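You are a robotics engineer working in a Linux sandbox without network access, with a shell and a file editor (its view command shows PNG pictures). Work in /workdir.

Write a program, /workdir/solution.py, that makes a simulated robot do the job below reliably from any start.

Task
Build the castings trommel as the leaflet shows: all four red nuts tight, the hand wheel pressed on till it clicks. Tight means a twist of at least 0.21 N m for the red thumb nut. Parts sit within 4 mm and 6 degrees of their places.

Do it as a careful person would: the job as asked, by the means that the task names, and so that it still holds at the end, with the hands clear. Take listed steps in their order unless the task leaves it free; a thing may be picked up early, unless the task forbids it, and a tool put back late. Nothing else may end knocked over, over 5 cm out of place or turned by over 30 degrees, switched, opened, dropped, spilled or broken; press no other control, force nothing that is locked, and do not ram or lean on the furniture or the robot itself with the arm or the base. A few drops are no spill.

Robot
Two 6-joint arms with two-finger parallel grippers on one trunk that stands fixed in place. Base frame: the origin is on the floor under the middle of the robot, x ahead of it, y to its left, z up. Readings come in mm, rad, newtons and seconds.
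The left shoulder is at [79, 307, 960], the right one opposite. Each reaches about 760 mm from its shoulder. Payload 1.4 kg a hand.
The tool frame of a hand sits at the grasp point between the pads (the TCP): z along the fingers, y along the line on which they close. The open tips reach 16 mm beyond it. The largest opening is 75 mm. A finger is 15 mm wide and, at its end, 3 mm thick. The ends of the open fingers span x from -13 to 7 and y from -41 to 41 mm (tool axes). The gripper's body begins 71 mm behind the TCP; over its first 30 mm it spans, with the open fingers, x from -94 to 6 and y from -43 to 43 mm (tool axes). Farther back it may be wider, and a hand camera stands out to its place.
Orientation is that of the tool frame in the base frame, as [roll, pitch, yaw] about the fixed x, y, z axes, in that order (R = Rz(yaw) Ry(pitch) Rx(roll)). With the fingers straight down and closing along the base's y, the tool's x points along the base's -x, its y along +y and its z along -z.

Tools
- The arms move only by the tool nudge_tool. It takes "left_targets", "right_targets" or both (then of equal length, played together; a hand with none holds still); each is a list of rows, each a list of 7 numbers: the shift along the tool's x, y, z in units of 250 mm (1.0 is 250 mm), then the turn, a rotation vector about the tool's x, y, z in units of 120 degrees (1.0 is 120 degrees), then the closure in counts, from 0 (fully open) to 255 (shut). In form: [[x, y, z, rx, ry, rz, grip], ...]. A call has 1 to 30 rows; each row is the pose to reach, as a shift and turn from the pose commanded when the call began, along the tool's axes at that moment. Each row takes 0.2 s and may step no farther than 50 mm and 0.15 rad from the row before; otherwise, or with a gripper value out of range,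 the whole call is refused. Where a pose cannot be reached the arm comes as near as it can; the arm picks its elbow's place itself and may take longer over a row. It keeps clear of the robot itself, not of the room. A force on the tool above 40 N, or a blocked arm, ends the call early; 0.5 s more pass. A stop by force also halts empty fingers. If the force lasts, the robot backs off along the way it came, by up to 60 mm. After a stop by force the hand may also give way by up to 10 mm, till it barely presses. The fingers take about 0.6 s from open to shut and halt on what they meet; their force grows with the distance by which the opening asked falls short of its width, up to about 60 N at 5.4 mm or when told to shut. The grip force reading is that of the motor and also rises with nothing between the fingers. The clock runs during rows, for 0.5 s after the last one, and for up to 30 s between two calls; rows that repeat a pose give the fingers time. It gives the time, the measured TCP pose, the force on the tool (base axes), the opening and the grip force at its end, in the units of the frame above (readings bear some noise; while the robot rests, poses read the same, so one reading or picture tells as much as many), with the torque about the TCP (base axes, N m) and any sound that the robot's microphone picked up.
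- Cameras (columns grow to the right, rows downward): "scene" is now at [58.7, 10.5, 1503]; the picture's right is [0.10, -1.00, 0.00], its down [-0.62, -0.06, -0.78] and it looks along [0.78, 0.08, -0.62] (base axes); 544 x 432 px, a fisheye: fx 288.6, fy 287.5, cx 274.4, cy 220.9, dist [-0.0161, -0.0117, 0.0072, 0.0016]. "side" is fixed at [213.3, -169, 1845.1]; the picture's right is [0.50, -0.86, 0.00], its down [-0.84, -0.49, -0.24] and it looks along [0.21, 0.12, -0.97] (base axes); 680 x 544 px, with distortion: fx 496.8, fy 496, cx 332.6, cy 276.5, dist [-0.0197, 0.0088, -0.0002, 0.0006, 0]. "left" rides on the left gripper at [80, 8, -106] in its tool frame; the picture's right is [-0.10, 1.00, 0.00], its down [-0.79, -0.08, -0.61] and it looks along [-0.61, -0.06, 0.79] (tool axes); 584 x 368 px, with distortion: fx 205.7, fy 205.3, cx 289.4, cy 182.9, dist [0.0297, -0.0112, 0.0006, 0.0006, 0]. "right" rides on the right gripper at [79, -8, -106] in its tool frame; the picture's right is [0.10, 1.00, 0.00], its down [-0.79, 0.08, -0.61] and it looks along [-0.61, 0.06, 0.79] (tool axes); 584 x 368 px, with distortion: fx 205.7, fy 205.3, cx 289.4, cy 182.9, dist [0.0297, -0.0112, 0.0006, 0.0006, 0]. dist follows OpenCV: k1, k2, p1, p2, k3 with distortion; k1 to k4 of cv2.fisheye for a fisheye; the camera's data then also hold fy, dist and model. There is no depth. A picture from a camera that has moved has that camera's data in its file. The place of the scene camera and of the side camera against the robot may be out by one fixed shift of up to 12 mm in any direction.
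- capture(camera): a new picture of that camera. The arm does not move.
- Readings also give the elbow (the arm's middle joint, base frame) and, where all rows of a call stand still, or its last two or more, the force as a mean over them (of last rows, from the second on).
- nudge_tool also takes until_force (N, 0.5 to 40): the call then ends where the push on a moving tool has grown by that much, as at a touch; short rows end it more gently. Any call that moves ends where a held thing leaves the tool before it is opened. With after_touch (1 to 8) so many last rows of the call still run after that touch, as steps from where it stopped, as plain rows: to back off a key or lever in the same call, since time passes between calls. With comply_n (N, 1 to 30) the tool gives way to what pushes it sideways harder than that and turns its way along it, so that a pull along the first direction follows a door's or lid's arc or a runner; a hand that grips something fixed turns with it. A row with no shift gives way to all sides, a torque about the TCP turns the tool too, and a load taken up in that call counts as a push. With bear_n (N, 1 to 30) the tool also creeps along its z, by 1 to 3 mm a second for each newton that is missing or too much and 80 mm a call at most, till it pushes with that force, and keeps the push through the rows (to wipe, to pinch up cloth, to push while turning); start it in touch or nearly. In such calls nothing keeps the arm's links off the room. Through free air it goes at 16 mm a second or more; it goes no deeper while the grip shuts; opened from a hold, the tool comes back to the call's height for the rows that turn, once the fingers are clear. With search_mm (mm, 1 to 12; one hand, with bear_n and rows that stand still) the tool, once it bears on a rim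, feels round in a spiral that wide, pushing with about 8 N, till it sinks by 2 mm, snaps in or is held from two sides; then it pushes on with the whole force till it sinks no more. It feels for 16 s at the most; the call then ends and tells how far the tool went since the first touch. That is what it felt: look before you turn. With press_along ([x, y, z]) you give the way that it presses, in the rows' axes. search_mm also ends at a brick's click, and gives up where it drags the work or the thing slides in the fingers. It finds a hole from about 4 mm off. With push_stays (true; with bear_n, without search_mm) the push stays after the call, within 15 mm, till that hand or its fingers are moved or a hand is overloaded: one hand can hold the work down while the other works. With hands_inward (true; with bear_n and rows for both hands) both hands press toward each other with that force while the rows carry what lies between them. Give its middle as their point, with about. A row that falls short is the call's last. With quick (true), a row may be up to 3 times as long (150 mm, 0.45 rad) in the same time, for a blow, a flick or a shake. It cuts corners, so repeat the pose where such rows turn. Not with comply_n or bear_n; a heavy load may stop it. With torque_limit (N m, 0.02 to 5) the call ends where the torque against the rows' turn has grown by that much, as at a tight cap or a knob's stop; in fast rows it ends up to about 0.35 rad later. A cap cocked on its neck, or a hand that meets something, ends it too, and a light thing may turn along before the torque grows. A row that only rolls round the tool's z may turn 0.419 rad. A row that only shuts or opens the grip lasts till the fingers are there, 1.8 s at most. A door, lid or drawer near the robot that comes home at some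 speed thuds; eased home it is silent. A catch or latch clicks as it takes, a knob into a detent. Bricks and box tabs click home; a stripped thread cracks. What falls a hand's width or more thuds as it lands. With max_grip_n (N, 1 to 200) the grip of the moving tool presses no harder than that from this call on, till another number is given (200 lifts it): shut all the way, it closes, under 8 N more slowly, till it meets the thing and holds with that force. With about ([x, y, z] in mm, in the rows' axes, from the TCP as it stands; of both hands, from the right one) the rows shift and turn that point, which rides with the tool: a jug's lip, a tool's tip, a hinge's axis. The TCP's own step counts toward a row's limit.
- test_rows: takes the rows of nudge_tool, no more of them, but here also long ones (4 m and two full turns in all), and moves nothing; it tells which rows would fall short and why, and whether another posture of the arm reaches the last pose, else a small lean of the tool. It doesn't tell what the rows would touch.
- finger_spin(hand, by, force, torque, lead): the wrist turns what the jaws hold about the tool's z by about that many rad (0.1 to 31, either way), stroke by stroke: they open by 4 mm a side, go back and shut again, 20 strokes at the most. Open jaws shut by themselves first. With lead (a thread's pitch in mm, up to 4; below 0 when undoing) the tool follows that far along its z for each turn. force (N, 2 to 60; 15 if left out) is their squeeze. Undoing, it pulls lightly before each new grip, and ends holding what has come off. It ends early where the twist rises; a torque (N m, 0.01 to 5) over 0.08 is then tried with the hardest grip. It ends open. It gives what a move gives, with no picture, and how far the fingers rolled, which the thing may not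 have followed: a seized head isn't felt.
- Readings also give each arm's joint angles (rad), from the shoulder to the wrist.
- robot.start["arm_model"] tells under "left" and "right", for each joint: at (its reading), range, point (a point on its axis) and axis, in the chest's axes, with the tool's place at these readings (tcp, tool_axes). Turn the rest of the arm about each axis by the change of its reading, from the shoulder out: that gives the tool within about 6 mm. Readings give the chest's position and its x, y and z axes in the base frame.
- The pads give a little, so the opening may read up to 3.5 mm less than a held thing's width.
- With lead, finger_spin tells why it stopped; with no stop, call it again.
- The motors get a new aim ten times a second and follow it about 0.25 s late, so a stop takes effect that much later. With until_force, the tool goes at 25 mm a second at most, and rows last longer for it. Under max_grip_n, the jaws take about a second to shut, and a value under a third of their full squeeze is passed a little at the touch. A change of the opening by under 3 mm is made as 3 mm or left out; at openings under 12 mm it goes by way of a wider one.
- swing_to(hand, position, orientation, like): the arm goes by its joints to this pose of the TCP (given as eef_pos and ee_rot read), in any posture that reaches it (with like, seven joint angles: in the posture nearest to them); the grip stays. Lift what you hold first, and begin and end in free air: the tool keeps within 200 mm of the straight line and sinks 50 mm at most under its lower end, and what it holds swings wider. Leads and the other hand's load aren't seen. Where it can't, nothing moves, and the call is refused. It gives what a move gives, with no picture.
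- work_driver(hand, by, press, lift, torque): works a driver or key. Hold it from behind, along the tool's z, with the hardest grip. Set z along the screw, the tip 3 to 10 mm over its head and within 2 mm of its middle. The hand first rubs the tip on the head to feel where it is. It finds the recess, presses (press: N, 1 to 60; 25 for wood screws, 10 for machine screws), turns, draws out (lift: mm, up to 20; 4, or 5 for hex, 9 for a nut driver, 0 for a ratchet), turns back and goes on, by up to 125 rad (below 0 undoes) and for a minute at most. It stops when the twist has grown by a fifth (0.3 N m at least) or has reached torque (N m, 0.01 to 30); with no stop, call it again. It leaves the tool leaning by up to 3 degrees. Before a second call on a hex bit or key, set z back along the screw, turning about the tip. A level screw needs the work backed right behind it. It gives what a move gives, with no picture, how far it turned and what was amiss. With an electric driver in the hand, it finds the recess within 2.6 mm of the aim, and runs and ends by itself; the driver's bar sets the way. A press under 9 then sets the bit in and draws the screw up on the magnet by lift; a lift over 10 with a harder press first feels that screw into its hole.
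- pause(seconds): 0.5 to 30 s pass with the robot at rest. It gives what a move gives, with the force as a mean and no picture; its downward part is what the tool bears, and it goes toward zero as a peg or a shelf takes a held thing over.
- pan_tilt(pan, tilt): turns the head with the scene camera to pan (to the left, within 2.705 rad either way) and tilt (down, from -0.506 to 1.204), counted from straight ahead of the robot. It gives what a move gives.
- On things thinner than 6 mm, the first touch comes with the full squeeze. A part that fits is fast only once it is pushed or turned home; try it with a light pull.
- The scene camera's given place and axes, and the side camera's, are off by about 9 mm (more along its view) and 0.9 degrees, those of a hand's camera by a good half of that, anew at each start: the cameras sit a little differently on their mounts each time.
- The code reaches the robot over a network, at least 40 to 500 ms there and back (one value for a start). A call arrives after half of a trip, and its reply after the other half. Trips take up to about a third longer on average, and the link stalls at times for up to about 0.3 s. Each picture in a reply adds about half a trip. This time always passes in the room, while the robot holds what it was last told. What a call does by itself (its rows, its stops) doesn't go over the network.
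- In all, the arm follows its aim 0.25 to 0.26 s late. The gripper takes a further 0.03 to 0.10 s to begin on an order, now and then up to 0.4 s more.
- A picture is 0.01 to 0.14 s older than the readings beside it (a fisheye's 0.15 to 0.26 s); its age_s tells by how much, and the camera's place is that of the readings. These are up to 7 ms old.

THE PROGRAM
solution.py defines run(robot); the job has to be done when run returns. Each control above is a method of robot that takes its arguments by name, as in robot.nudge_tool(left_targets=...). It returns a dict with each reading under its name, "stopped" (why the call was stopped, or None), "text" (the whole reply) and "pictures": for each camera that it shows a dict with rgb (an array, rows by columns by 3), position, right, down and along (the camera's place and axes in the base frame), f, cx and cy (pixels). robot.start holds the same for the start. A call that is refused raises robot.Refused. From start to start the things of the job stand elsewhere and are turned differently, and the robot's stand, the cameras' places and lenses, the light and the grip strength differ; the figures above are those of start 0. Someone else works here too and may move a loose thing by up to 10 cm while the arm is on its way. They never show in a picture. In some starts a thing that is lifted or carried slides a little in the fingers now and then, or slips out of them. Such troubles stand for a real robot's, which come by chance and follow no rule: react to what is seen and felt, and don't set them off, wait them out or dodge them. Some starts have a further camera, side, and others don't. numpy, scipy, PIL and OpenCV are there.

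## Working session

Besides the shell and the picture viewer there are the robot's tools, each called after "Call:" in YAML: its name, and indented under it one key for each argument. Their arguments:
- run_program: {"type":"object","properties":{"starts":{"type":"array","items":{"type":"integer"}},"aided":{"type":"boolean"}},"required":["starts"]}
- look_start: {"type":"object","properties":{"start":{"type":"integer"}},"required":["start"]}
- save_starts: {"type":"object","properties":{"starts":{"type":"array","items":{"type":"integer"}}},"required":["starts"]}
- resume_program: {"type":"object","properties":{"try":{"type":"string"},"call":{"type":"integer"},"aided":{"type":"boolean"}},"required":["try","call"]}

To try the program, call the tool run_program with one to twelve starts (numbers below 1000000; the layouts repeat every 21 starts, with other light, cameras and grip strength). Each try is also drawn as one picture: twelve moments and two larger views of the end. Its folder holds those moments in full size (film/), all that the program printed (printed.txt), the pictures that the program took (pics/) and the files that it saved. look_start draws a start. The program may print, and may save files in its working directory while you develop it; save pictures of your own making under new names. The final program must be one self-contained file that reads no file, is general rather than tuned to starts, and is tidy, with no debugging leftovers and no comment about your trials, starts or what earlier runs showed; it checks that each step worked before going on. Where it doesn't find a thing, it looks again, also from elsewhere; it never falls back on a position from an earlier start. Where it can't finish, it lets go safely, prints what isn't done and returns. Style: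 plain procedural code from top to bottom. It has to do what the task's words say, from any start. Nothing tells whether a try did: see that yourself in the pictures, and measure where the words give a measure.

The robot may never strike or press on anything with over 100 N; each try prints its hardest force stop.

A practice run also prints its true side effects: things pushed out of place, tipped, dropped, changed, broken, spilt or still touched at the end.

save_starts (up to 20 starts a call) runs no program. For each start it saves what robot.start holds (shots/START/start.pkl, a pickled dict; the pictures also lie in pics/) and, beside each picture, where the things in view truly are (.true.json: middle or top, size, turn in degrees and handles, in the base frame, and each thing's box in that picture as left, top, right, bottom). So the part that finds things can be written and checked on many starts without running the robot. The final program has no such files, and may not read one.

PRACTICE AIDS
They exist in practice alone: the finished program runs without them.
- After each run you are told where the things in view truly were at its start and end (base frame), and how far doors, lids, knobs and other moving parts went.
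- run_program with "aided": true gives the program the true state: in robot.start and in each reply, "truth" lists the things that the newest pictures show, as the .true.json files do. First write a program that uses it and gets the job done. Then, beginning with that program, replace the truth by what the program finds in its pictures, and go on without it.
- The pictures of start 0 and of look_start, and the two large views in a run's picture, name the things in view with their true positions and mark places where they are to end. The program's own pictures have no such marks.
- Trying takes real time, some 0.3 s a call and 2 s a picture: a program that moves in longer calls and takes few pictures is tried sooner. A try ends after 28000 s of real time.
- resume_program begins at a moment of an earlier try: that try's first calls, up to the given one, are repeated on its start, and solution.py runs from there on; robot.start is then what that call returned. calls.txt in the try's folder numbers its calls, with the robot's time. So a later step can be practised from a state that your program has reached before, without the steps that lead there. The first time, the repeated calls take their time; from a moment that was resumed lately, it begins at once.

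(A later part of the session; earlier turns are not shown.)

```bash
cd /workdir && cat src/j_act.py src/k_work.py
```

```text
# ---------------------------------------------------------------- taking and setting

PADS = 9 * Z
# A roller is between its cheeks well before its axle, this high over its place, meets their slots.
AXLE_ENTRY = 11.5


def in_fingers(thing, hand, slide, turn):
    """The covariance of a held thing that may slide and turn between the pads."""
    A = recentre(apply(hand['T'], PADS), centre_of(thing))
    return A @ turned(spread(slide, min(0.4 * slide, 0.5), slide, min(turn, 1.0), turn, min(turn, 1.0)), hand['T']) @ A.T


def take_hold(thing, hand, G):
    """The fingers have shut on the thing, which squares it to their pads."""
    free = np.array([1, 0, 1, 0, 1, 0])
    A = recentre(apply(hand['T'], PADS), centre_of(thing)) @ np.kron(np.eye(2), hand['T'][:3, :3])
    T = hand['T'] @ twist(free * twist_of(inv(hand['T']) @ thing['T'] @ G, PADS), PADS) @ inv(G)
    suppose(thing, T, in_fingers(thing, hand, 1.0, 1.2), thing, hand, A * free @ inv(A))
    hand.update(holds=thing, grip=hand['width'])


def reach_for(hand, thing, grasp, opening):
    """Puts the open fingers round the thing, with the tool at this pose in the thing's frame."""
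    tool = thing['T'] @ grasp
    travel(hand, joints_for(hand, shifted(tool, way_back(tool))), opening)
    for leeway in (1, 1.2, 1.5):
        if not sight(hand, thing, least=0.31 - 0.035 * WORLD['setbacks']):
            raise RuntimeError('the ' + thing['kind'] + ' is not where it was')
        level_out(thing)
        tool = thing['T'] @ grasp
        if approach(hand, tool, way_back(tool, 20), 20):
            approach(hand, tool, way_back(tool, 20))
        miss = np.abs(inv(tool) @ hand['T'])[:3, 3]
        note('at grasp', miss=(inv(tool) @ hand['T'])[:3, 3])
        if (miss < leeway * np.array([4.5, 3.5, 4])).all():
            return
        glide(hand, shifted(hand['T'], way_back(tool)))
        if norm(miss) > 12:
            break
    lose_track(thing)
    raise RuntimeError('the fingers do not get round the ' + thing['kind'])


def pick_up(thing, plan):
    hand = plan['hand']
    park(other_hand(hand))
    reach_for(hand, thing, plan['tool'], plan['opening'])
    set_fingers(hand, SHUT, max_grip_n=200)
    note('shut', width=hand['width'], due=plan['width'])
    if abs(hand['width'] + 1 - plan['width']) < 4:
        take_hold(thing, hand, plan['G'])
        skin, start = apply(thing['T'], skin_of(thing)), hand['T']
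        lift = next((h for h in (40, 70, 100) if gaps(skin + h * Z, 0.0, things_of(*LANDMARKS)).min() > 4), 140)
        glide(hand, shifted(start, lift * Z), 8)
        note('lifted', short=lift - (hand['T'] - start)[2, 3])
        if (hand['T'] - start)[2, 3] > lift - 20:
            return
        glide(hand, start, 8)
    open_up(hand)
    thing['found'] = False
    raise RuntimeError('the fingers did not lift the ' + thing['kind'])


def open_up(hand):
    """Eases the arm, opens the fingers as far as there is room and draws them back."""
    thing, hand['holds'] = hand['holds'], None
    openings = np.minimum(hand['width'] + np.array([15, 12, 9, 7]), 75)
    room = clearance(hand, np.array([hand['q']] * 4), openings, obstacles(), alone=True)
    rows = rows_to(hand['aim'], [between(hand['aim'], plain_pose(hand, hand['q']), share) for share in (0.35, 0.6, 0.72, 0.72, 0.72, 0.72)])
    opening = openings[np.minimum(room, min(room.max() - 0.3, 3)).argmax()]
    if thing:
        suppose(thing, thing['T'], spread(1, 1, 1.5, 1.5, 1.5, 1.5), thing)
    play([(hand, rows, np.r_[np.full(len(rows) - 3, hand['opening']), np.full(3, opening)])])
    clear = shifted(hand['T'], way_back(hand['T']))
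    if not glide(hand, clear):
        glide(hand, clear)


def watch(thing, view):
    """Tells from the view of the hand that holds it whether the thing has slid in the fingers, or swung down."""
    hand, scene = thing['hand'], [other for other in scene_of(view['camera']) if other is not thing]
    pivot, down, options = hand['T'] @ at(*PADS), hand['T'][2, 1] * hand['T'][:3, 1] - Z, []
    for sink, swing, slide, turn in [(0, 0, 0.2, 0.3), (10, 0, 3, 3), (20, 0, 3, 3)] + [(0, a, 3.5, 8) for a in np.arange(-4, 5) * 16 * DEG]:
        sunk = shifted(pivot, sink * down)
        trial = dict(thing, T=sunk @ ry(swing) @ inv(pivot) @ thing['T'])
        if abs(swing) < 20 * DEG or centre_of(trial)[2] < centre_of(thing)[2] - 4:
            fit = match(view, [trial], scene + [trial], centre_of(trial), doubt(thing, view['camera']) + in_fingers(trial, hand, slide, turn), 2, 200)
            T = twist(fit['d'], fit['centre']) @ trial['T']
            nearer = np.ptp(norm(np.array([sunk, T @ inv(thing['T']) @ pivot])[:, :3, 3] - view['T'][:3, 3]))
            unlikely = 0.07 * (slide > 1) + 0.002 * sink + 0.15 * min(norm(logr(T @ inv(thing['T']))), 0.5) + 0.02 * max(nearer - 2.5, 0)
            options.append((fit['score'] - unlikely * min(2 * fit['score'], 1), T))
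    best = max(options, key=lambda option: option[0])
    note('watch', s=np.array([o[0] for o in options]) * 100, moved=twist_of(inv(hand['T']) @ best[1] @ inv(thing['T']) @ hand['T'], PADS) / [1, 1, 1, DEG, DEG, DEG], slid=best is not options[0])
    slid = best is not options[0] and best[0] > 0.22
    if slid:
        suppose(thing, best[1], in_fingers(thing, hand, 1.5, 2.5), hand, hand)
    return slid


def tool_at(thing, goal, height):
    """The pose of the tool that holds the thing this high over its place."""
    return goal['base']['T'] @ at(z=height) @ goal['place'] @ inv(thing['local'])


def offset_of(thing, goal):
    return (inv(goal['base']['T']) @ thing['T'] - goal['place'])[:3, 3]


def like_places(thing, goal):
    return goal['place'] @ (spins(24) if thing['kind'] == 'nut' else ALIKE[thing['kind']])


def axis_of(goal):
    return goal['base']['T'][:3, 2]


def misfit(thing, goal):
    """How far the thing is from its place: the shift of its middle and its turn."""
    places = goal['base']['T'] @ like_places(thing, goal)
    nearest = places[(places[:, :3, :3] * thing['T'][:3, :3]).sum((1, 2)).argmax()]
    turn = angle(nearest[:3, 2], thing['T'][:3, 2]) if thing['kind'] in ROUND else norm(logr(thing['T'] @ inv(nearest)))
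    return centre_of(thing) - apply(nearest, thing['shape']['centre']), turn


def bring_over(thing, goal):
    """Carries the held thing to a little over its place. Returns the goal, turned as the grasp suits it."""
    hand, height = thing['hand'], goal['entry'] + 22
    for _ in range(3):
        places, grasp = like_places(thing, goal), dict(G=inv(thing['local']), width=hand['width'])
        costs = sum(np.minimum(place_costs(hand, thing, goal['base']['T'] @ at(z=slack) @ places, axis_of(goal) * (height - slack), [grasp]), 100)
                    for slack in (0, 3))
        if costs.min() >= 200:
            break
        goal = dict(goal, place=places[costs.argmin()])
        travel(hand, joints_for(hand, tool_at(thing, goal, height)))
        view = look(hand['camera'], goal['base'])
        watch(thing, view)
        if measure(view, [thing], 0.3)['good'] and thing['kind'] == 'nut':
            mind_collar(thing, view)
        if misfit(thing, goal)[1] < 10 * DEG:
            return goal
    raise RuntimeError('the ' + thing['kind'] + ' has swung too far in the fingers')


def rub(hand, tool, axis, length, width, force, turn=0.0, count=27):
    """Presses against the axis and rubs to and fro about this tool pose, in strokes along the way that the arm gives most."""
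    J = np.cross(axis, jacobian(hand, hand['q'])[:3].T)
    across, k = np.linalg.eigh(J.T / STIFFNESS @ J)[1][:, -1] * RANDOM.choice([1, -1]), np.arange(count) + 1
    shifts = np.outer(length * np.sin(k * PI / 3), np.cross(axis, across)) + np.outer(np.linspace(-width, width, count), across)
    poses = [twist(np.r_[shift, axis * turn * np.sin(n * PI / 4.5)], tool[:3, 3]) @ tool for n, shift in zip(k, shifts)]
    follow(hand, leading(hand, poses + [tool, shifted(tool, -0.5 * axis)], -force * axis))


def look_on(thing, goal, elsewhere=False):
    """Measures the held thing against its place with the camera of the other hand, if that is free."""
    hand, base = thing['hand'], goal['base']
    helper, height = other_hand(hand), apply(goal['place'], thing['shape']['corners'])[:, 2].min() + goal['entry'] + 3
    if helper['opening'] == SHUT:
        return
    if elsewhere or is_parked(helper):
        point = apply(base['T'], np.r_[goal['place'][:2, 3], height])
        onlooker(helper, point, axis_of(goal), (hand if is_parked(helper) else helper)['camera'])
    if not is_parked(helper):
        view = look(helper['camera'], base)
        if base['on']:
            measure(view, [base], 0.3, NUDGED / 4)
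        near, far = in_fingers(thing, hand, 1.0, 1.5), spread(5, 5, 4, 3, 3, 3)
        scores = [match(view, [thing], scene_of(helper['camera']), centre_of(thing), doubt(thing, helper['camera']) + C)['score'] for C in (near, far)]
        note('look on', s=np.array(scores) * 100)
        measure(view, [thing], 0.3, far if scores[1] > scores[0] + 0.15 else near)


def is_in(thing, goal, height):
    offset = offset_of(thing, goal)
    return offset[2] < height and norm(offset[:2]) < (height + 2 if thing['kind'] in PANS else 8)


def seat(thing, goal):
    """Lowers the held thing the rest of the way, and shakes it down where it sticks. Tells whether it could be lowered."""
    hand, axis = thing['hand'], axis_of(goal)
    if other_hand(hand)['opening'] != SHUT:
        park(other_hand(hand))
    glide(hand, tool_at(thing, goal, 0), 7, -2 * axis)
    note('down', off=offset_of(thing, goal))
    if thing['kind'] in ('nut', 'hopper') and not is_in(thing, goal, 0.4 * goal['entry']):
        return False
    for force in (3, 4, 7):
        height = offset_of(thing, goal)[2]
        if height > 0.3 + 0.4 * force:
            rub(hand, tool_at(thing, goal, min(height / 2, 3)), axis, 2 + force, force / 2, force, 3 * DEG, 18)
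            note('shaken', off=offset_of(thing, goal))
    return True


def enter(thing, goal):
    """Sets the held thing onto its stud or into its socket: by sight, then by trying round about and rubbing on the rim."""
    hand, kind, axis, entry = thing['hand'], thing['kind'], axis_of(goal), goal['entry']
    hidden, lowest = kind in ('nut', 'post', 'hopper'), (AXLE_ENTRY if kind == 'roller' else entry) - 1.5
    for attempt in range(11):
        approach(hand, tool_at(thing, goal, entry - 1.5), 12 * axis, 7.5)
        view = look(hand['camera'], goal['base'])
        if watch(thing, view):
            measure(view, [thing], 0.3)
        if attempt or hidden:
            look_on(thing, goal, elsewhere=attempt + hidden in (2, 5, 8))
        note('hover', off=offset_of(thing, goal) - entry * Z, attempt=attempt)
        aside = (attempt > 1) * (1 + 0.2 * attempt) * (goal['base']['T'] @ rz(2.4 * attempt))[:3, 0]
        if not approach(hand, shifted(tool_at(thing, goal, lowest), aside), (entry + 9.5 - lowest) * axis, stride=5, force=-2.5 * axis):
            break
        note('peck', off=offset_of(thing, goal) - entry * Z)
        # A pan droops in the fingers and can be let go safely, so it is trusted more with each attempt.
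        height, inside = offset_of(thing, goal)[2], max(lowest - 2.5, 2.5) + attempt * (kind in PANS)
        if height > inside:
            size = 1.5 if attempt or hidden else 1.0
            rub(hand, tool_at(thing, goal, height), axis, 4.5 * size, 2 * size, 2.5, 3 * DEG * (kind in PANS))
            note('rub', off=offset_of(thing, goal) - entry * Z)
        if is_in(thing, goal, inside) and seat(thing, goal) and is_in(thing, goal, inside):
            return
    raise RuntimeError('the ' + kind + ' does not go in')


def set_down(thing, spot):
    """Sets the held thing down on a free spot."""
    hand, table = thing['hand'], the('table')
    goal = bring_over(thing, dict(base=table, place=inv(table['T']) @ spot, entry=9))
    approach(hand, tool_at(thing, goal, -1), 25 * Z, stride=6, force=-2 * Z)
    open_up(hand)
    if spot[2, 2] < 0.99 or not sight(hand, thing):
        find_again(thing)


def set_aside(thing):
    plan = plan_transfer(thing, np.full((2, len(GRASPS[thing['kind']])), np.inf))
    if not plan:
        thing['found'] = False
        raise RuntimeError('no hand can take the ' + thing['kind'] + ' out of the way')
    pick_up(thing, plan)
    set_down(thing, plan['spot'])


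def fetch(thing, goal):
    """Takes the thing in a grasp with which it can go to its place, by way of a free spot if need be."""
    for _ in range(5):
        if not thing['found']:
            find_again(thing)
        goals, lift = goal['base']['T'] @ at(z=1) @ like_places(thing, goal), axis_of(goal) * (goal['entry'] + 22)
        plan = plan_transfer(thing, np.array([place_costs(hand, thing, goals, lift, GRASPS[thing['kind']]).min(0) for hand in WORLD['hands']]))
        if not plan:
            set_aside(blocker_of(thing))
            continue
        pick_up(thing, plan)
        if plan['spot'] is None:
            return
        set_down(thing, plan['spot'])
    raise RuntimeError('the ' + thing['kind'] + ' could not be brought within reach')


def in_place(thing, goal):
    shift, turn = misfit(thing, goal)
    note('misfit ' + thing['kind'], found=thing['found'], shift=shift @ the('bed')['T'][:3, :3], turn=turn / DEG)
    if thing['kind'] == 'brush':
        # Its bristles blur the measure. The rods guide it, and the height of its nuts is checked later.
        shift, turn = shift / 2, turn / 2
    return norm(shift) < (3.3 if thing['kind'] in PANS else 4.2) and shift[2] < 2.4 and turn < 3 * DEG + 1.2 / thing['shape']['radius']


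def check_place(hand, thing, goal):
    if not (sight(hand, thing) and in_place(thing, goal) or any(inspect(thing) and in_place(thing, goal) for _ in range(2))):
        raise RuntimeError('the ' + thing['kind'] + ' does not sit in its place')


def mount(thing, goal):
    """Takes the thing to its place and checks that it sits there."""
    fetch(thing, goal)
    hand, goal = thing['hand'], bring_over(thing, goal)
    enter(thing, goal)
    open_up(hand)
    check_place(hand, thing, goal)
    suppose(thing, thing['T'], np.zeros((6, 6)), thing, goal['base'])


# ---------------------------------------------------------------- the bed

FEET = np.array([(x, y, 0) for x in (-140, 140) for y in (-80, 80)])
HANDLES = np.array([(x, y, 34) for x, y in STUDS])
STUD_GRASPS = (spins(24)[:, None] @ [grasp['G'] for grasp in pinches([DOWN], 7, 12, flips=[0], most=10)]).reshape(-1, 4, 4)


def plan_drag(beds):
    """The best grasps for the two hands on the two studs while the bed goes through these poses, and their cost."""
    bed, choices, big = the('bed'), [], RADII > 9
    for hand, handle in zip(WORLD['hands'], HANDLES):
        tools = at(*apply(beds, handle).T)[:, None] @ STUD_GRASPS
        costs = np.max([tool_costs(hand, row, 22.0, 5 * Z, obstacles(bed) + [dict(bed, T=T), ROOM]) for row, T in zip(tools, beds)], 0)
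        costs += 4 * np.maximum(0.45 - joint_room(joints_for(hand, tools)), 0).max(0)
        best = np.argsort(costs)[:40]
        ends = tools[[0, -1]][:, best]
        balls = [balls_of(hand, joints_for(hand, row), 22.0)[:, big] for row in np.r_[tools[:, best], shifted(ends, way_back(ends))]]
        choices.append((costs[best], tools[0, best], np.float32(balls)))
    (left_costs, left_tools, left_balls), (right_costs, right_tools, right_balls) = choices
    gap = np.min([(norm(a[:, None, :, None] - b[None, :, None]) - RADII[big] - RADII[big, None]).min((2, 3))
                  for a, b in zip(left_balls, right_balls)], 0)
    costs = left_costs[:, None] + right_costs + np.where(gap > 12, 0.003 * np.maximum(55 - gap, 0) ** 2, np.inf)
    i, k = np.unravel_index(costs.argmin(), costs.shape)
    note('drag option', cost=costs[i, k], gap=gap[i, k], tilts=np.array([angle(T[:3, 2], -Z) for T in (left_tools[i], right_tools[k])]) / DEG)
    return costs[i, k], [inv(bed['T']) @ left_tools[i], inv(bed['T']) @ right_tools[k]]


def drag_bed(goal):
    """Slides the bed by its two studs, bearing part of its weight, as far toward the goal as one hold allows."""
    bed, hands = the('bed'), WORLD['hands']
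    for share in (1, 0.55, 0.3):
        end = between(bed['T'], goal, share)
        cost, grasps = plan_drag(np.array([between(bed['T'], end, s) for s in np.linspace(0, 1, 6)]))
        if cost < 4:
            break
    if cost == np.inf:
        raise RuntimeError('the hands cannot both reach the bed')
    for hand, grasp in sorted(zip(hands, grasps), key=lambda pair: -(bed['T'] @ pair[1])[0, 3]):
        reach_for(hand, bed, grasp, 22.0)
        set_fingers(hand, SHUT, max_grip_n=200)
        if hand['width'] < 2:
            raise RuntimeError('the fingers missed a stud of the bed')
    start, tools, pull = bed['T'], [hand['T'] for hand in hands], 5.0
    first = apply(start, HANDLES)
    now = start
    for _ in range(40):
        way = norm(apply(end, HANDLES) - apply(now, HANDLES)).max()
        if way < 6:
            break
        ahead = between(now, end, min(15 / way, 1))
        slide, step = unit(apply(ahead, FEET) - apply(now, FEET)), apply(ahead, HANDLES) - apply(now, HANDLES)
        moment, arms = np.cross(FEET @ now[:3, :3].T, slide).mean(0), HANDLES * X @ ahead[:3, :3].T
        forces = pull / 2 * (slide.mean(0) + np.cross(moment, arms) / norm(arms[0]) ** 2) * [1, 1, 0]
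        forces += min(0.8 * pull, 7) * Z
        together(hands, [leading(hand, [shifted(tool, by)], force)[0]
                         for hand, tool, by, force in zip(hands, tools, apply(ahead, HANDLES) - first, forces)])
        if min(hand['width'] for hand in hands) < 2:
            break
        studs = np.array([apply(hand['T'] @ inv(tool), point) for hand, tool, point in zip(hands, tools, first)])
        missing = ((apply(ahead, HANDLES) - studs) * step).sum() / np.sqrt(2 * (step ** 2).sum())
        pull = np.clip(pull + 0.08 * missing, 3, 20)
        now = at(*studs.mean(0)[:2], start[2, 3]) @ rz(np.arctan2(*(studs[1] - studs[0])[1::-1]))
        note('drag', now=np.r_[now[:2, 3], yaw_of(now) / DEG], pull=pull, F=norm(forces), z=studs[:, 2] - first[:, 2], w=np.array([h['width'] for h in hands]))
    ease(hands)
    suppose(bed, now, spread(6, 6, 0.3, 0.1, 0.1, 4), bed)
    for board in things_of(*BOARDS):
        board['found'] = False
    for hand in hands:
        measure(snapshot(hand['camera']), [bed], 0.3, rough=2)
    for board in things_of(*BOARDS):
        loosen(board, spread(10, 10, 0.1, 0.05, 0.05, 3))
    for hand in hands:
        open_up(hand)
    note('dragged', bed=np.r_[bed['T'][:2, 3], yaw_of(bed['T']) / DEG], end=np.r_[end[:2, 3], yaw_of(end) / DEG])


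def askew():
    return abs(wrap(yaw_of(the('bed')['T']) + PI / 2))


def place_bed():
    """Turns the bed to face the robot and draws it within easy reach, once the parts in its way are set aside."""
    bed, front, WORLD['sweep'] = the('bed'), table_front(), []
    y, near = np.mean([board['T'][1, 3] for board in things_of(*BOARDS)]), np.clip(front + 110, 410, 430)
    if askew() < 12 * DEG and bed['T'][0, 3] < near + 48:
        return
    mind_tall_things()
    stages = [at(near, y, bed['T'][2, 3]) @ rz(-PI / 2)]
    if askew() > 25 * DEG:
        stages.insert(0, at(max(min(bed['T'][0, 3], front + 175) - near, 0)) @ stages[0])
    WORLD['sweep'] = [between(A, B, s) for A, B in zip([bed['T']] + stages, stages) for s in np.linspace(0, 1, 15)]
    for thing in sorted(loose_parts(), key=lambda thing: -centre_of(thing)[2]):
        skin = apply(thing['T'], skin_of(thing))
        if under_bed(skin, 10).any() and ground_under(skin).min() == TABLE:
            set_aside(thing)
    for hand in WORLD['hands']:
        park(hand)
    for stage, most in zip(stages, (40, 25)[-len(stages):]):
        for _ in range(4):
            if norm(apply(stage, HANDLES) - apply(bed['T'], HANDLES)).max() > most:
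                drag_bed(stage)
    WORLD['sweep'] = []
    take_stock()
    if askew() > 12 * DEG or bed['T'][0, 3] > near + 48:
        raise RuntimeError('the bed has not come within easy reach')


# ---------------------------------------------------------------- the nuts

THREAD, PITCH = 7.5, 1.25
RUNNING_GRIP = 25.0
# The twist that a tight nut must show: the 0.21 N m asked for, the joints' friction in the reading, and a margin.
TIGHT = 0.95
SEATED = 0.38


def plan_strokes(nut, seat):
    """The hand, the angle of the longest clear stroke, and the tool's pose at its middle in the frame of the nut's seat."""
    grasps, options = np.array([grasp['G'] for grasp in NUT_GRASPS]), []
    poses = at(z=1) @ spins(48)[:, None] @ grasps
    for hand in WORLD['hands']:
        costs = tool_costs(hand, seat @ poses, 39.0, 8 * Z, obstacles(nut) + [ROOM], poses.size)
        handy = (1 - 1.3 * (grasps[:, 0, 2] ** 2 + grasps[:, 1, 2] ** 2)) / (1 + whim(costs.shape) + whim(1))
        for count in range(5, 26):
            worst, sweep = costs[(np.arange(48)[:, None] + np.arange(count)) % 48].max(1), (count - 1) * PI / 24
            worth = count * handy / (1 + 0.6 * worst) * ((count < 8) | (worst < 0.35))
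            first, k = np.unravel_index(worth.argmax(), worth.shape)
            options.append((worth.max(), hand, sweep, rz(sweep / 2) @ poses[first, k]))
    worth, hand, sweep, grasp = max(options, key=lambda option: option[0])
    note('plan strokes', hand=hand['name'], cost=sweep / DEG, k=int(round(angle(grasp[:3, 2], -Z) / DEG)), spot=False, closing=np.arctan2(grasp[1, 1], grasp[0, 1]) / DEG)
    if worth == 0:
        raise RuntimeError('there is no room to turn a nut')
    return hand, sweep, grasp


def stroke(hand, seat, grasp, first, last, grip):
    """Opens the fingers, takes them to the first angle about the nut, shuts them and turns the nut on to the last."""
    now = yaw_of(inv(seat) @ hand['T'] @ inv(grasp))
    back, forth = (np.linspace(a, b, int(abs(b - a) / 0.33) + 2)[1:] for a, b in ((now, first), (first, last)))
    poses = plain_pose(hand, aimed(hand, leading(hand, seat @ rz(np.r_[back, forth]) @ grasp, -Z)))
    legs = [rows_to(hand['aim'], [plain_pose(hand, hand['q'])], turn=0.42)]
    for leg in (poses[:len(back)], poses[[len(back) - 1]], poses[len(back) - 1:]):
        legs.append(rows_to(legs[-1][-1], leg, turn=0.42))
    done = play([(hand, sum(legs, []), np.repeat([hand['opening'], 38, 38, SHUT], [len(leg) for leg in legs]))], quick=True, max_grip_n=grip)
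    miss = (inv(seat) @ hand['T'] - rz(last) @ grasp)[:3, 3]
    note('stroke', by=(first - last) / DEG, M=hand['torque'][2], w=hand['width'], miss=miss)
    if not (done and 23 < hand['width'] < 32 and miss[2] < 7 and norm(miss) < 15):
        raise RuntimeError('the fingers have lost their hold on a nut')


def run_down(hand, seat, grasp, sweep, height, doubtful):
    """Runs the nut down from this height with a grip that slips before it can harm the thread, in short strokes over the doubtful end."""
    twists = [0.0]
    while height > 0 and not (twists[-1] > SEATED and (height < doubtful or twists[-2] > SEATED)):
        turn = sweep if height - sweep * PITCH / (2 * PI) > doubtful else min(sweep, PI / 4)
        stroke(hand, seat, grasp, turn / 2, -turn / 2, RUNNING_GRIP)
        height -= turn * PITCH / (2 * PI)
        twists.append(hand['torque'][2])
    note('run down', left=height)


def tighten(hand, seat, grasp, sweep):
    """Turns the nut on in small steps with the hardest grip, till it is tight or the stroke ends. Returns the greatest twist."""
    stroke(hand, seat, grasp, sweep / 2, sweep / 2, 200)
    tool, turn, twists = inv(seat) @ hand['T'], 0.0, [0.0]
    while turn < sweep and twists[-1] < TIGHT:
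        turn += np.clip((TIGHT + 0.3 - twists[-1]) / 8, 0.05, 0.12)
        if not follow(hand, leading(hand, [seat @ rz(-turn) @ tool])):
            raise RuntimeError('the arm was stopped at a nut')
        twists.append(hand['torque'][2])
    note('snug', w=hand['width'], r=np.rint(100 * np.array(twists[1:])).astype(int))
    ease([hand])
    return max(twists)


def nut_height(hand, nut, goal, guess):
    """Measures how high the nut is over its seat."""
    bed = goal['base']
    T = bed['T'] @ goal['place'] @ at(z=guess) @ rz(yaw_of(inv(bed['T']) @ hand['T'] @ ACROSS))
    suppose(nut, T, spread(0.4, 0.4, 2.5, 0.7, 0.7, 15), bed, bed)
    seen = measure(look(hand['camera'], bed), [nut], 0.3)['good']
    note('nut height first', h=offset_of(nut, goal)[2], seen=seen)
    if not (seen and offset_of(nut, goal)[2] < guess + 2) and not inspect(nut) and not seen:
        suppose(nut, nut['T'], NUDGED, GROUND)
        nut['found'] = False
        raise RuntimeError('a nut has come off')
    note('nut height', h=offset_of(nut, goal)[2])
    return offset_of(nut, goal)[2]


def screw_on(nut, goal):
    """Sets the nut on its thread, runs it down and tightens it."""
    bed, fresh = goal['base'], not nut['on']
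    if fresh:
        mount(nut, dict(goal, place=goal['place'] @ at(z=THREAD)))
    hand, sweep, grasp = plan_strokes(nut, bed['T'] @ goal['place'])
    park(other_hand(hand))
    tool = bed['T'] @ goal['place'] @ grasp
    if not fresh:
        travel(hand, joints_for(hand, shifted(tool, way_back(tool))), 44.0)
    height = THREAD if fresh else nut_height(hand, nut, goal, THREAD / 2)
    reach_for(hand, bed, goal['place'] @ grasp, 44.0)
    seat, turn, twists, tight = bed['T'] @ goal['place'], min(sweep, PI / 2), [], False
    run_down(hand, seat, grasp, sweep, *((height + 0.3, 0.9 * PITCH) if fresh else (height + 1.5, 3.0)))
    while len(twists) * turn < 4.4 * PI and not tight:
        twists.append(tighten(hand, seat, grasp, turn))
        tight = twists[-1] >= TIGHT or sum(twist > 0.7 * TIGHT for twist in twists) > 3
    open_up(hand)
    if not tight or nut_height(hand, nut, goal, 0) > 2.5:
        raise RuntimeError('a nut is not tight on its seat')
    print(f'The nut is tight: the wrist reads {max(twists):.2f} N m.')


# ---------------------------------------------------------------- the hand wheel

DRUM_PLACE = at(-90, 0, 115.8) @ ry(PI / 2)


def hold_drum(hand, drum):
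    """Takes the drum by the top of its ring at the feed end and holds it down on the rollers."""
    costs, tools = pick_costs(hand, drum, drum['T'], [dict(grasp, G=at(z=-85) @ grasp['G']) for grasp in RING_GRASPS])
    if costs.min() == np.inf:
        raise RuntimeError('the drum cannot be held')
    reach_for(hand, drum, inv(drum['T']) @ tools.reshape(-1, 4, 4)[(costs - 0.5 * tools[..., 2, 3]).argmin()], 28.0)
    set_fingers(hand, SHUT, max_grip_n=200)
    if not 5 < hand['width'] < 13:
        raise RuntimeError('the fingers missed the drum')
    tool = hand['T']
    together([hand], leading(hand, [shifted(tool, -Z)], -6 * Z), 0.02)
    return tool


def centre_drum(hand, tool):
    """Slides the drum, which the hand holds by its ring, to the middle of its play between the flanges."""
    bed, push = the('bed'), 0.0
    for _ in range(8):
        look(hand['camera'], bed)
        miss = STUDS[0][0] - apply(inv(bed['T']) @ hand['T'], PADS)[0]
        note('centre', miss=miss)
        if abs(miss) < 1.0:
            break
        push = np.clip(push + 0.3 * miss, -4, 4) * (push * miss >= 0)
        along = bed['T'][:3, 0]
        glide(hand, shifted(tool, (miss + (hand['T'] - tool)[:3, 3] @ along) * along), 2, push * along)


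def squeeze(wheel, goal, ring, force):
    """Pushes the wheel onto the shaft, or pulls it, while the other hand holds against it. Returns the wheel's height over its place."""
    hand, axis, height = wheel['hand'], axis_of(goal), max(offset_of(wheel, goal)[2], 0)
    helper = other_hand(hand)
    together([hand, helper], [leading(hand, [tool_at(wheel, goal, height - np.sign(force))], -force * axis)[0],
                              leading(helper, [shifted(ring, -Z)], 0.9 * force * axis - (5 + 0.3 * abs(force)) * Z)[0]], 0.02)
    note('press', F=force, off=offset_of(wheel, goal), tilt=misfit(wheel, goal)[1] / DEG, helper=(helper['T'] - ring)[:3, 3], w=helper['width'])
    return offset_of(wheel, goal)[2]


def press_on(wheel, goal):
    """Presses the wheel onto the shaft till it clicks, tries it with a light pull, and sets the drum right again."""
    drum = goal['base']
    if not wheel['on']:
        fetch(wheel, goal)
        hand, goal = wheel['hand'], bring_over(wheel, goal)
        helper, clicks = other_hand(hand), WORLD['clicks']
        approach(hand, tool_at(wheel, goal, goal['entry']), 12 * axis_of(goal), 8)
        look_on(wheel, goal)
        ring = hold_drum(helper, drum)
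        enter(wheel, goal)
        for force in range(6, 37, 3):
            if squeeze(wheel, goal, ring, force) > 16 - force > 0 or WORLD['clicks'] > clicks:
                break
        ease([hand, helper])
        fast = all(squeeze(wheel, goal, ring, -pull) < 4 + 0.6 * pull for pull in ([5] if WORLD['clicks'] > clicks else [5, 10]))
        ease([hand, helper])
        if not fast:
            glide(hand, tool_at(wheel, goal, goal['entry'] + 12), 4)
            raise RuntimeError('the wheel is not fast on the shaft')
        print('The wheel holds against a pull;', 'it clicked.' if WORLD['clicks'] > clicks else 'no click was heard.')
        open_up(hand)
        suppose(wheel, drum['T'] @ goal['place'], NUDGED / 4, drum, drum)
    else:
        helper = WORLD['hands'][0]
        ring = hold_drum(helper, drum)
    centre_drum(helper, ring)
    open_up(helper)
    check_place(helper, drum, dict(base=the('bed'), place=DRUM_PLACE))
```

```bash
cd /workdir && cat src/l_job.py src/i_look.py src/b_parts.py
```

```text
# ---------------------------------------------------------------- the job

# The leaflet's steps: what is done, to which part, its place on the bed (the wheel's on the drum), and from what height it goes on.
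STEPS = ([(mount, 'stand', at(*p, 14), 28.5) for p in STUDS] + [(screw_on, 'nut', at(*p, 26), 9) for p in STUDS]
         + [(mount, 'roller', at(x, y, 58.7) @ ry(PI / 2), 26) for x in (85, -85) for y in (42, -42)]
         + [(mount, kind, at(x, 0, 14), 5) for kind, x in (('black_pan', -33.9), ('orange_pan', 33.9), ('white_pan', 126.2))]
         + [(mount, 'post', at(*p, 14), 126) for p in RODS] + [(mount, 'brush', at(0, 67.2, 108), 32)]
         + [(screw_on, 'nut', at(*p, 124), 9) for p in RODS]
         + [(mount, 'drum', DRUM_PLACE, 5), (mount, 'hopper', at(-124.8, 0, 14), 24), (press_on, 'wheel', at(z=192), 12)])


def clear_hands():
    """Lets go of whatever the hands hold, a loose thing on a free spot, and takes them out of the way."""
    hands = WORLD['hands']
    ease([hand for hand in hands if hand['opening'] == SHUT] or hands)
    for hand in hands:
        if not hand['holds'] and clearance(hand, hand['q'][None], hand['width'], obstacles(), alone=True)[0] < 8:
            open_up(hand)
    for hand in sorted(hands, key=lambda hand: bool(hand['holds'])):
        if hand['holds']:
            set_down(hand['holds'], handiest_spot(hand, hand['holds'], inv(hand['holds']['local']), hand['width']))
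        park(hand)


def persist(action, *arguments, tries=5):
    """Does a step, and begins it anew with clear hands if it goes wrong. Tells whether it worked."""
    for attempt in range(tries):
        WORLD['setbacks'] = attempt
        try:
            if attempt:
                clear_hands()
                mind_landmarks()
            action(*arguments)
            return True
        except (RuntimeError, WORLD['robot'].Refused) as trouble:
            print('Trouble:', trouble)
    return False


def do_step(action, thing, goal):
    loosen(the('bed'), spread(0.7, 0.7, 0.05, 0.02, 0.02, 0.25))
    mind_tall_things()
    action(thing, goal)


def build():
    """Goes through the leaflet. Returns the kinds of the parts that are not in place."""
    if not (persist(take_stock) and persist(place_bed)):
        return [kind for _, kind, _, _ in STEPS]
    for number, (action, kind, place, entry) in enumerate(STEPS):
        goal = dict(base=the('drum' if kind == 'wheel' else 'bed'), place=place, entry=entry)
        thing = min((thing for thing in things_of(kind) if not thing['on']),
                    key=lambda thing: (not thing['found'], kind == 'nut' and thing['T'][2, 2] < 0.9, norm(offset_of(thing, goal))))
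        if not persist(do_step, action, thing, goal):
            return [kind for _, kind, _, _ in STEPS[number:]]
        print('In place:', kind)
    return []


def run(robot):
    wake_up(robot)
    undone = build()
    persist(clear_hands)
    print('Not done: ' + ', '.join(undone) if undone else 'The trommel is built.')


# ---------------------------------------------------------------- looking

KIT = ['drum', 'orange_pan', 'black_pan', 'wheel', 'brush'] + ['roller'] * 4 + ['nut'] * 4 + ['post'] * 2 + ['white_pan', 'hopper', 'stand', 'stand']
NUDGED = spread(2, 2, 1, 2, 2, 3)


def snapshot(camera):
    return dict(make_view(call('capture', camera=camera['name'])['pictures'][camera['name']]), camera=camera, T=camera['T'])


def look(camera, target=None):
    """Takes a picture and learns how the camera sits from the fingers and the landmarks, or the one by the target. Returns the view."""
    view, hand = snapshot(camera), camera['hand']
    if hand and not hand['holds'] and hand['width'] > 30 and hand['looks'] < 7:
        measure(view, hand['parts'][:2], 0.5, rough=3)
        hand['looks'] += 1
    marks = [thing for thing in things_of(*LANDMARKS) if in_picture(view, pixels(view, apply(thing['T'], skin_of(thing)))).mean() > 0.15
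             and thing['found'] and not (hand and norm(centre_of(thing) - camera['T'][:3, 3]) > 560)]
    if marks and min(np.trace(doubt(thing, camera)[:3, :3]) for thing in marks) > 4 ** 2:
        for group, least in ((marks, 0.38), (marks[:1], 0.42), (marks, 0.25)):
            if measure(view, group, least, rough=8)['good']:
                marks = group
                break
    if target and ground_under(centre_of(target)) > TABLE + BOARD:
        marks = things_of('bed')
    for thing in marks[::-1]:
        measure(view, [thing], 0.3, rough=1.5 if thing['kind'] == 'bed' else 3)
    return view


def look_from_above(hand, bearing, reach, tilt=0.0, roll=0.0):
    q = plain_joints(hand, at(*hand['shoulder']) @ rz(bearing) @ at(reach, 0, 45) @ ry(PI - tilt) @ rz(roll))
    travel(hand, np.clip(q, LOWEST + 0.05, HIGHEST - 0.05), 75.0)
    keep_view(look(hand['camera']))


def survey(hand):
    """Looks at the bed and at the hand's own side of the table from several places."""
    side, to_bed = hand['side'], the('bed')['T'][:3, 3] - hand['shoulder']
    park(other_hand(hand))
    for place in ((np.arctan2(to_bed[1], to_bed[0]), 350), (0, 450, 0.26, 0.5 * side), (0.55 * side, 380, 0.1, -0.4 * side), (0.15 * side, 250)):
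        look_from_above(hand, *place)


def fresh_clues():
    for view in WORLD['views']:
        view['T'] = the('bed')['T'] @ view['from_bed'] if view['camera']['hand'] else view['camera']['T']
    return [clues(view) for view in WORLD['views']]


def find_in_holder(thing):
    """Looks for a roller in the cradles, or a post on the pegs."""
    holders = dict(roller=[the('left_board')['T'] @ at(*p, 29) @ ry(PI / 2) for p in CRADLES],
                   post=[the('right_board')['T'] @ at(*p, BOARD) for p in POST_PEGS])
    for T in holders.get(thing['kind'], []):
        if all(norm(other['T'][:3, 3] - T[:3, 3]) > 15 for other in known()):
            T, C, fit = examine(thing['shape'], T, spread(2, 2, 1, 2, 2, 2), WORLD['views'])
            if fit > 0.28:
                suppose(thing, T, C + spread(1, 1, 1, 1, 1, 1), the('bed'))
                return True
    return False


def wake_up(robot):
    """Starts with nothing known, lifts the arms out of the way and turns the head to the table."""
    WORLD.update(robot=robot, P=np.zeros((0, 0)), blocks=[], things=[], hands=[], views=[], sweep=[], clicks=0, setbacks=0)
    add_hands(robot.start)
    for kind in ['table', 'leaflet', *LANDMARKS] + KIT:
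        add_thing(kind)
    for hand in WORLD['hands']:
        follow(hand, spaced(hand, [hand['q'], np.r_[hand['q'][0], PARKED[1:]], parking(hand)], 40))
    call('pan_tilt', pan=0.1, tilt=1.05)
    call('pause', seconds=0.5)
    WORLD['head'] = add_camera('scene', make_view(call('capture', camera='scene')['pictures']['scene'])['T'], spread(7, 7, 10, 0.6, 0.6, 0.6))


def head_view():
    """Takes the arms out of the way and begins the kept views anew with one from the head."""
    for hand in WORLD['hands']:
        park(hand)
    WORLD['views'] = []
    keep_view(snapshot(WORLD['head']))
    return WORLD['views'][0]


def sees_bed(hand):
    """Tells whether the hand's views show the bed where it is taken to be."""
    bed = the('bed')
    note('arm', fit=100 * fit_at(bed, bed['T'], [view for view in WORLD['views'] if view['camera'] is hand['camera']]))
    return fit_at(bed, bed['T'], [view for view in WORLD['views'] if view['camera'] is hand['camera']]) > 0.27


def find_landmarks():
    """Finds the table, the bed, the boards and the leaflet from the head, and makes sure of them with the hands' cameras."""
    view, bed = head_view(), the('bed')
    for thing in WORLD['things']:
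        thing['found'] = False
    find_table(view)
    measure(view, things_of('table'), 0.05, rough=8)
    seen = [clues(view)]
    if not (find(bed, seen, (table_front() + 250, 50, 0), (200, 400, PI), 0.1) or find(bed, seen, (500, 50, 0), (300, 600, PI), 0.06)):
        raise RuntimeError('the bed was not found')
    find_boards(seen)
    find(the('leaflet'), seen, (table_front() + 420, bed['T'][1, 3], 0), (120, 300, 0.3), 0.07)
    for thing in WORLD['things']:
        thing['found'] |= bool(thing['on'])
        if thing['found'] and thing['kind'] in LANDMARKS:
            measure(view, [thing], 0.25, rough=2)
    for least in (0.4, 0.33, 0.28, 0.2):
        for hand in WORLD['hands'][::-1]:
            survey(hand)
        all_clues = fresh_clues()
        tell_ends_apart()
        sure = all(sees_bed(hand) for hand in WORLD['hands'])
        for board in things_of(*BOARDS):
            note('board', fit=100 * fit_at(board, board['T']))
            board['found'] = sure and board['found'] and fit_at(board, board['T']) > least
        if all(board['found'] for board in things_of(*BOARDS)):
            return all_clues
        if sure:
            find_boards(fresh_clues())
        for hand in WORLD['hands']:
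            forget_errors(hand)
    raise RuntimeError('the bed and the two boards were not found')


def search(thing, all_clues, reaches, least=0.16):
    """Searches ever farther round the place where the thing was last seen, or round its board. Tells whether it was found."""
    board = the('left_board' if thing['kind'] in ('drum', 'hopper', 'stand', 'roller') else 'right_board')
    if not thing['T'][:3, 3].any():
        thing['T'] = thing['local'] = at(40) @ board['T']
        reaches = reaches[-1:]
    return find_in_holder(thing) or any(find(thing, all_clues, centre_of(thing) * [1, 1, 0], (reach, reach, PI), least) for reach in reaches)


def take_stock():
    """Finds the bed and all the parts."""
    all_clues = find_landmarks()
    for thing in things_of(*dict.fromkeys(KIT)):
        if not thing['found']:
            search(thing, all_clues, (55, 280))


def find_again(thing):
    """Searches new pictures for a thing that is not where it was: from above its last place, then from all round."""
    thing['found'], last = False, centre_of(thing)
    near, far = sorted(WORLD['hands'], key=lambda hand: norm(last - hand['shoulder']))
    x, y, _ = last - near['shoulder']
    measure(head_view(), things_of('bed'), 0.25, rough=2)
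    for roll in RANDOM.uniform((-0.8, 0.2), (-0.2, 0.8)):
        look_from_above(near, np.arctan2(y, x), np.clip(np.hypot(x, y) - 70, 230, 450), np.hypot(x, y) / 2500, roll)
    for hand, reaches, least in ((None, [115], 0.18), (near, [115, 300], 0.16), (far, [115, 300, 600], 0.12)):
        if hand:
            survey(hand)
        if search(thing, fresh_clues(), reaches, least):
            return
    raise RuntimeError('the ' + thing['kind'] + ' was not found')


def onlooker(hand, point, axis, unlike):
    """Takes a free hand to where its camera sees this point, from another side of the axis than unlike. Tells whether it got there."""
    other, count = other_hand(hand), 2500
    bearing, tilt, roll, u, v, distance = RANDOM.uniform((-PI, 0, -PI, -0.7, -0.65, 150), (PI, 1.5, PI, 0.7, -0.2, 330), (count, 6)).T
    tools = rz(bearing) @ ry(PI - tilt) @ rz(roll)
    sights = ((tools @ hand['camera']['local'])[:, :3, :3] @ unit(np.c_[u, v, np.ones(count)])[..., None])[..., 0]
    eyes = point - distance[:, None] * sights
    q = joints_for(hand, shifted(tools, eyes - (tools @ hand['camera']['local'])[:, :3, 3]))
    alike = unit(np.cross(sights, axis)) @ unit(np.cross(point - unlike['T'][:3, 3], axis))
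    costs = distance / 100 + 1.5 * alike ** 2 + 3 * (sights @ axis + 0.45 * axis[2]) ** 2 + np.where(joint_room(q) > 0.1, 0, np.inf)
    balls, things = balls_of(other, other['q'][None], other['width'])[0], known() + [ROOM]
    screens = [thing for thing in obstacles() if norm(centre_of(thing) - point) > 10]
    for k in np.argsort(costs)[:min(400, np.isfinite(costs).sum())]:
        line = eyes[k] + np.arange(0, distance[k] - 25, 5)[:, None] * sights[k]
        if (gaps(line, 0.0, screens).min() > 6 and (norm(line[:, None] - balls) - RADII).min() > 6
                and clearance(hand, q[k][None], 50.0, things)[0] > 28):
            try:
                travel(hand, q[k], 50.0)
            except RuntimeError:
                break
            return True
    return False


def lose_track(thing):
    """A loose thing is to be searched for anew."""
    thing['found'] = bool(thing['on']) or thing['kind'] in LANDMARKS


def mind_collar(nut, view):
    """A nut's head looks the same from both sides. Takes its collar to be on the side where the brass shows, and tells whether that is new."""
    eye, rest, options = view['T'][:3, 3], [other for other in scene_of(view['camera']) if other is not nut], []
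    points = centre_of(nut) + np.random.default_rng(0).uniform(-20, 20, (2500, 3))
    tint = tones(sample(view['rgb'], pixels(view, points)[None])[0]) @ [0, 1, -1]
    for T in (nut['T'], nut['T'] @ at(z=22) @ rx(PI)):
        trial = dict(nut, T=T)
        fit = match(view, [trial], rest + [trial], centre_of(trial), spread(1.5, 1.5, 1.5, 3, 3, 3), 1, 200)
        trial['T'] = twist(fit['d'], fit['centre']) @ T
        paint = cast(rest + [trial], eye, unit(points - eye))[2]
        due, seen = norm(paint[:, None] - [PAINTS['red'], PAINTS['brass']]) < 0.01, np.c_[tint > 0.12, tint < -0.3]
        options.append(fit['score'] * (due & seen).sum() / ((due | seen).sum() + 1))
    note('collar', s=100 * np.array(options))
    turned_over = options[1] > max(1.05 * options[0], 0.2)
    if turned_over:
        suppose(nut, trial['T'], NUDGED / 4, nut, nut['on'])
    return turned_over


def sight(hand, thing, loose=NUDGED, least=0.33):
    """Measures a thing that is not held with the hand's camera. Tells whether it is there."""
    thing['found'] = True
    view = look(hand['camera'], thing)
    there = measure(view, [thing], least, loose)['good']
    if not there:
        lose_track(thing)
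    elif thing['kind'] == 'nut' and not thing['on'] and mind_collar(thing, view):
        raise RuntimeError('the nut lies the other way round')
    return there


def inspect(thing):
    """Takes a close look at a thing from a new side. Tells whether it is there."""
    for hand in sorted(WORLD['hands'], key=lambda hand: norm(hand['T'][:3, 3] - centre_of(thing))):
        thing['found'] = True
        park(other_hand(hand))
        if onlooker(hand, centre_of(thing), Z, hand['camera']) and sight(hand, thing, 2 * NUDGED):
            return True
    lose_track(thing)
    return False


def mind_tall_things():
    """Checks from the head that the tall loose things, which an arm could knock over, still stand where they did."""
    tall = [thing for thing in things_of('drum', 'hopper') if not thing['on']]
    view = tall and snapshot(WORLD['head'])
    balls = np.concatenate([balls_of(hand, hand['q'][None], hand['width']) for hand in WORLD['hands']])
    for thing in tall:
        centre = centre_of(thing)
        hidden = (norm(np.cross(balls - centre, unit(view['T'][:3, 3] - centre))) - RADII).min() < 25
        score = match(view, [thing], known(), centre, doubt(thing, WORLD['head']) + NUDGED, 1, 200)['score']
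        note('tall', kind=thing['kind'], hidden=hidden, score=score)
        if not thing['found'] or (score < 0.28 and not hidden and is_tall(thing)):
            find_again(thing)


def mind_landmarks():
    """Checks from the head that the bed and the boards lie where they did, and takes stock anew if not."""
    view = head_view()
    if not all(thing['found'] and measure(view, [thing], 0.25, rough=3)['good'] for thing in things_of(*LANDMARKS)):
        take_stock()


# ---------------------------------------------------------------- the parts

PAINTS = dict(grey=(-0.1, 0.01, 0), steel=(-0.3, -0.05, 0.05), white=(0.1, 0.02, 0.02), black=(-1.3, 0.05, 0.02),
              wood=(0.07, 0.14, 0.22), beech=(-0.14, 0.29, 0.4), yellow=(-0.25, 0.18, 0.85), orange=(-0.25, 0.52, 0.47),
              brass=(-0.3, 0.25, 0.6), red=(-0.35, 0.65, 0.14), green=(-0.55, -0.32, 0.15), blue=(-0.5, -0.43, -0.46))
TABLE, BOARD = 740.0, 9.0
STUDS, RODS, SOCKET = [(-85, 0), (85, 0)], [(-45, 76.2), (45, 76.2)], (-128.8, 0)
CRADLES = [(x, y) for x in (114, 52) for y in (12.4, 78.4)]
POST_PEGS = [(-119, -1.5), (-69, -1.5)]
PEGS = [(x, y, 3.2, 21) for x in (-119, -59) for y in (-73, -138)] + [(x, y, 3.4, 34) for x, y in POST_PEGS] + [(31, 42, 5, 19)]


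def rounded(a, b, r):
    return [(sx * (a - r + r * np.cos(t)), sy * (b - r + r * np.sin(t)))
            for sx, sy in ((1, 1), (-1, 1), (-1, -1), (1, -1)) for t in (np.arange(4) * PI / 6)[::sx * sy]]


def lobed(r, n):
    return [(r * np.cos(a + b), r * np.sin(a + b)) for a in (np.arange(n) + 0.5) * 2 * PI / n for b in (-0.75 / n, 0.75 / n)]


def forks(paint, T, z0, floor, top):
    """The two slotted cheeks that bear a roller."""
    pieces = []
    for x0, x1 in ((10.6, 15), (-15, -10.6)):
        pieces.append((paint, box(x0, x1, -11, 11, z0, floor, T)))
        pieces += [(paint, prism([(4 * s, floor), (11 * s, floor), (11 * s, top), (6.5 * s, top), (4 * s, top - 4)], x0, x1,
                                 T @ rz(PI / 2) @ rx(PI / 2))) for s in (1, -1)]
    return pieces


def socket(paint, T):
    return paint, box(-14.5, 14.5, -14.5, 14.5, -0.2, 24.1, T), box(-10.1, 10.1, -10.1, 10.1, -0.2, 24.15, T)


def bed_pieces():
    pieces = [('green', box(-152, 152, -91.7, 91.7, 3.6, 13.8)), socket('green', at(*SOCKET, 14))]
    pieces += [('black', box(-1, 1, -1, 1, 0, 3.6, at(x, y))) for x in (130, -130) for y in (70, -70)]
    pieces += [('green', box(x - 1.2, x + 1.2, -59.6, 59.6, 13.8, 19)) for x in (-102.4, -67.8, 0, 67.8, 102.4, 150)]
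    pieces += [('green', box(x0, x1, y - 1.2, y + 1.2, 13.8, 19)) for y in (58.4, -58.4) for x0, x1 in ((-66.6, 66.6), (103.6, 148.8))]
    return pieces + [('steel', rod(3.3, 13.8, 42.4, at(*p))) for p in STUDS] + [('steel', rod(3.8, 13.8, 140, at(*p))) for p in RODS]


def pan_pieces(paint, half):
    return [(paint, prism(rounded(half, 55, 5), 0, 32), prism(rounded(half - 1.8, 53.2, 3.2), 2, 32.05))]


def drum_pieces():
    return ([('blue', rod(56, z, z + 10), rod(43, z - 0.05, z + 10.05)) for z in (0, 85, 170)]
            + [('blue', rod(12, 170, 192)), ('steel', rod(6, 192, 204)), ('grey', rod(46, 10, 170), rod(45, 9.95, 170.05))])


def hopper_pieces():
    side = rx(PI / 2)
    return [('grey', prism([(-13, 0), (5, 0), (5, 77), (-13, 81.6)], -9, 9, side)),
            ('grey', prism([(-30, 86), (30, 70.5), (30, 94), (8, 130), (-30, 130)], -28, 28, side),
             prism([(-28.2, 87.3), (30.05, 72.3), (30.05, 94.02), (8.03, 130.05), (-28.2, 130.05)], -26.2, 26.2, side))]


def finger_pieces(side, sections):
    cuts = [[(x0, side * y0, z), (x1, side * y0, z), (x1, side * y1, z), (x0, side * y1, z)] for z, x0, x1, y0, y1 in sections]
    return [('black', loft(a, b)) for a, b in zip(cuts, cuts[1:])]


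SHAPES = dict(
    table=make_shape([('grey', box(0, 3000, -1500, 1500, -0.5, 0))], 8),
    leaflet=make_shape([('white', box(0, 1, -210, 210, 0, 303, ry(23 * DEG)))], 8),
    left_board=make_shape([('wood', box(-142, 142, -170, 170, 0, BOARD)), socket('wood', at(-61.5, -79, 5))]
                          + [piece for p in CRADLES for piece in forks('wood', at(*p), BOARD, 26, 36)], 4),
    right_board=make_shape([('wood', box(-142, 142, -170, 170, 0, BOARD))]
                           + [('wood', rod(r, BOARD, top, at(x, y))) for x, y, r, top in PEGS], 4),
    bed=make_shape(bed_pieces(), 3),
    stand=make_shape([('grey', box(-15, 15, -58, 58, 0, 12), rod(5.2, -0.05, 12.05))]
                     + forks('grey', at(0, 42), 12, 41.4, 53) + forks('grey', at(0, -42), 12, 41.4, 53), 2),
    roller=make_shape([('yellow', rod(14.9, -7.5, 7.5)), ('yellow', rod(18, 7.5, 9)), ('yellow', rod(18, -9, -7.5)),
                       ('steel', rod(3.3, -16, 16))], 2),
    nut=make_shape([('brass', rod(9, 0, 6.2)), ('red', prism(lobed(15, 6), 6.2, 14.6)),
                    ('red', prism(lobed(15, 6), 14.6, 16, top=lobed(13.8, 6)), rod(4.3, 14, 16.05))], 2),
    post=make_shape([('white', rod(9, 0, 94), rod(4.45, -0.05, 94.05))]),
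    black_pan=make_shape(pan_pieces('black', 30)),
    orange_pan=make_shape(pan_pieces('orange', 30)),
    white_pan=make_shape(pan_pieces('white', 20.5)),
    brush=make_shape([piece for s in (1, -1) for piece in (
        ('beech', box(0, 78 * s, -2, 20, 0, 16), rod(5.2, -0.05, 16.05, at(45 * s, 9))),
        ('black', box(10.6 * s, 74 * s, -19.3, -2, 0.3, 11.3)))]),
    drum=make_shape(drum_pieces(), 4),
    hopper=make_shape(hopper_pieces()),
    wheel=make_shape([('black', rod(12, 0, 14.4)), ('black', rod(27.2, 14.4, 23.2)),
                      ('black', prism(circle(27.2, 28), 23.2, 25.2, top=circle(25.4, 28)))]))

FINGER = [(13.7, -4.5, 7.4, -0.6, 2.3), (-10.4, -26, 7.9, 0.1, 6), (-22.9, -35.3, 8.1, 0.6, 10.2), (-35.4, -46.1, 8.3, 1.1, 15.6)]
FINGERS = [make_shape(finger_pieces(side, FINGER), 1.5) for side in (1, -1)]
FINGER_ROOTS = [make_shape(finger_pieces(side, [(-33, -48, 9, 0, 16), (-56, -80, 9, 0, 29)]), 500) for side in (1, -1)]
PALM = make_shape([('black', box(-94, 8, -66, 66, -101, -55))], 500)

ROUND, PANS = ('nut', 'roller', 'post', 'drum', 'wheel'), ('black_pan', 'orange_pan', 'white_pan')
ON_SIDE = [rx(PI / 2), rx(-PI / 2), ry(PI / 2), ry(-PI / 2)]
OTHER_RESTS = dict(stand=[ry(PI / 2)], roller=[rx(PI / 2), rx(25 * DEG)], nut=[ry(PI / 2), ry(50 * DEG), rx(PI)],
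                   post=[rx(PI / 2)], brush=[rx(-PI / 2)], drum=[rx(PI / 2)], wheel=[rx(43 * DEG), rx(PI)],
                   hopper=[rx(76 * DEG), rx(-76 * DEG), ry(70 * DEG), ry(-79 * DEG), rx(PI)] + ON_SIDE,
                   black_pan=[ry(PI / 2)], orange_pan=[ry(PI / 2)], white_pan=[ry(PI / 2)])
# Let go like this, a thing tips upright by itself.
LEANING = dict(nut=ry(30 * DEG), stand=ry(15 * DEG), brush=rx(-15 * DEG), black_pan=ry(20 * DEG), orange_pan=ry(20 * DEG), white_pan=ry(20 * DEG))
PERIODS = dict(stand=PI, roller=PI, nut=PI / 3, black_pan=PI, orange_pan=PI, white_pan=PI)
```

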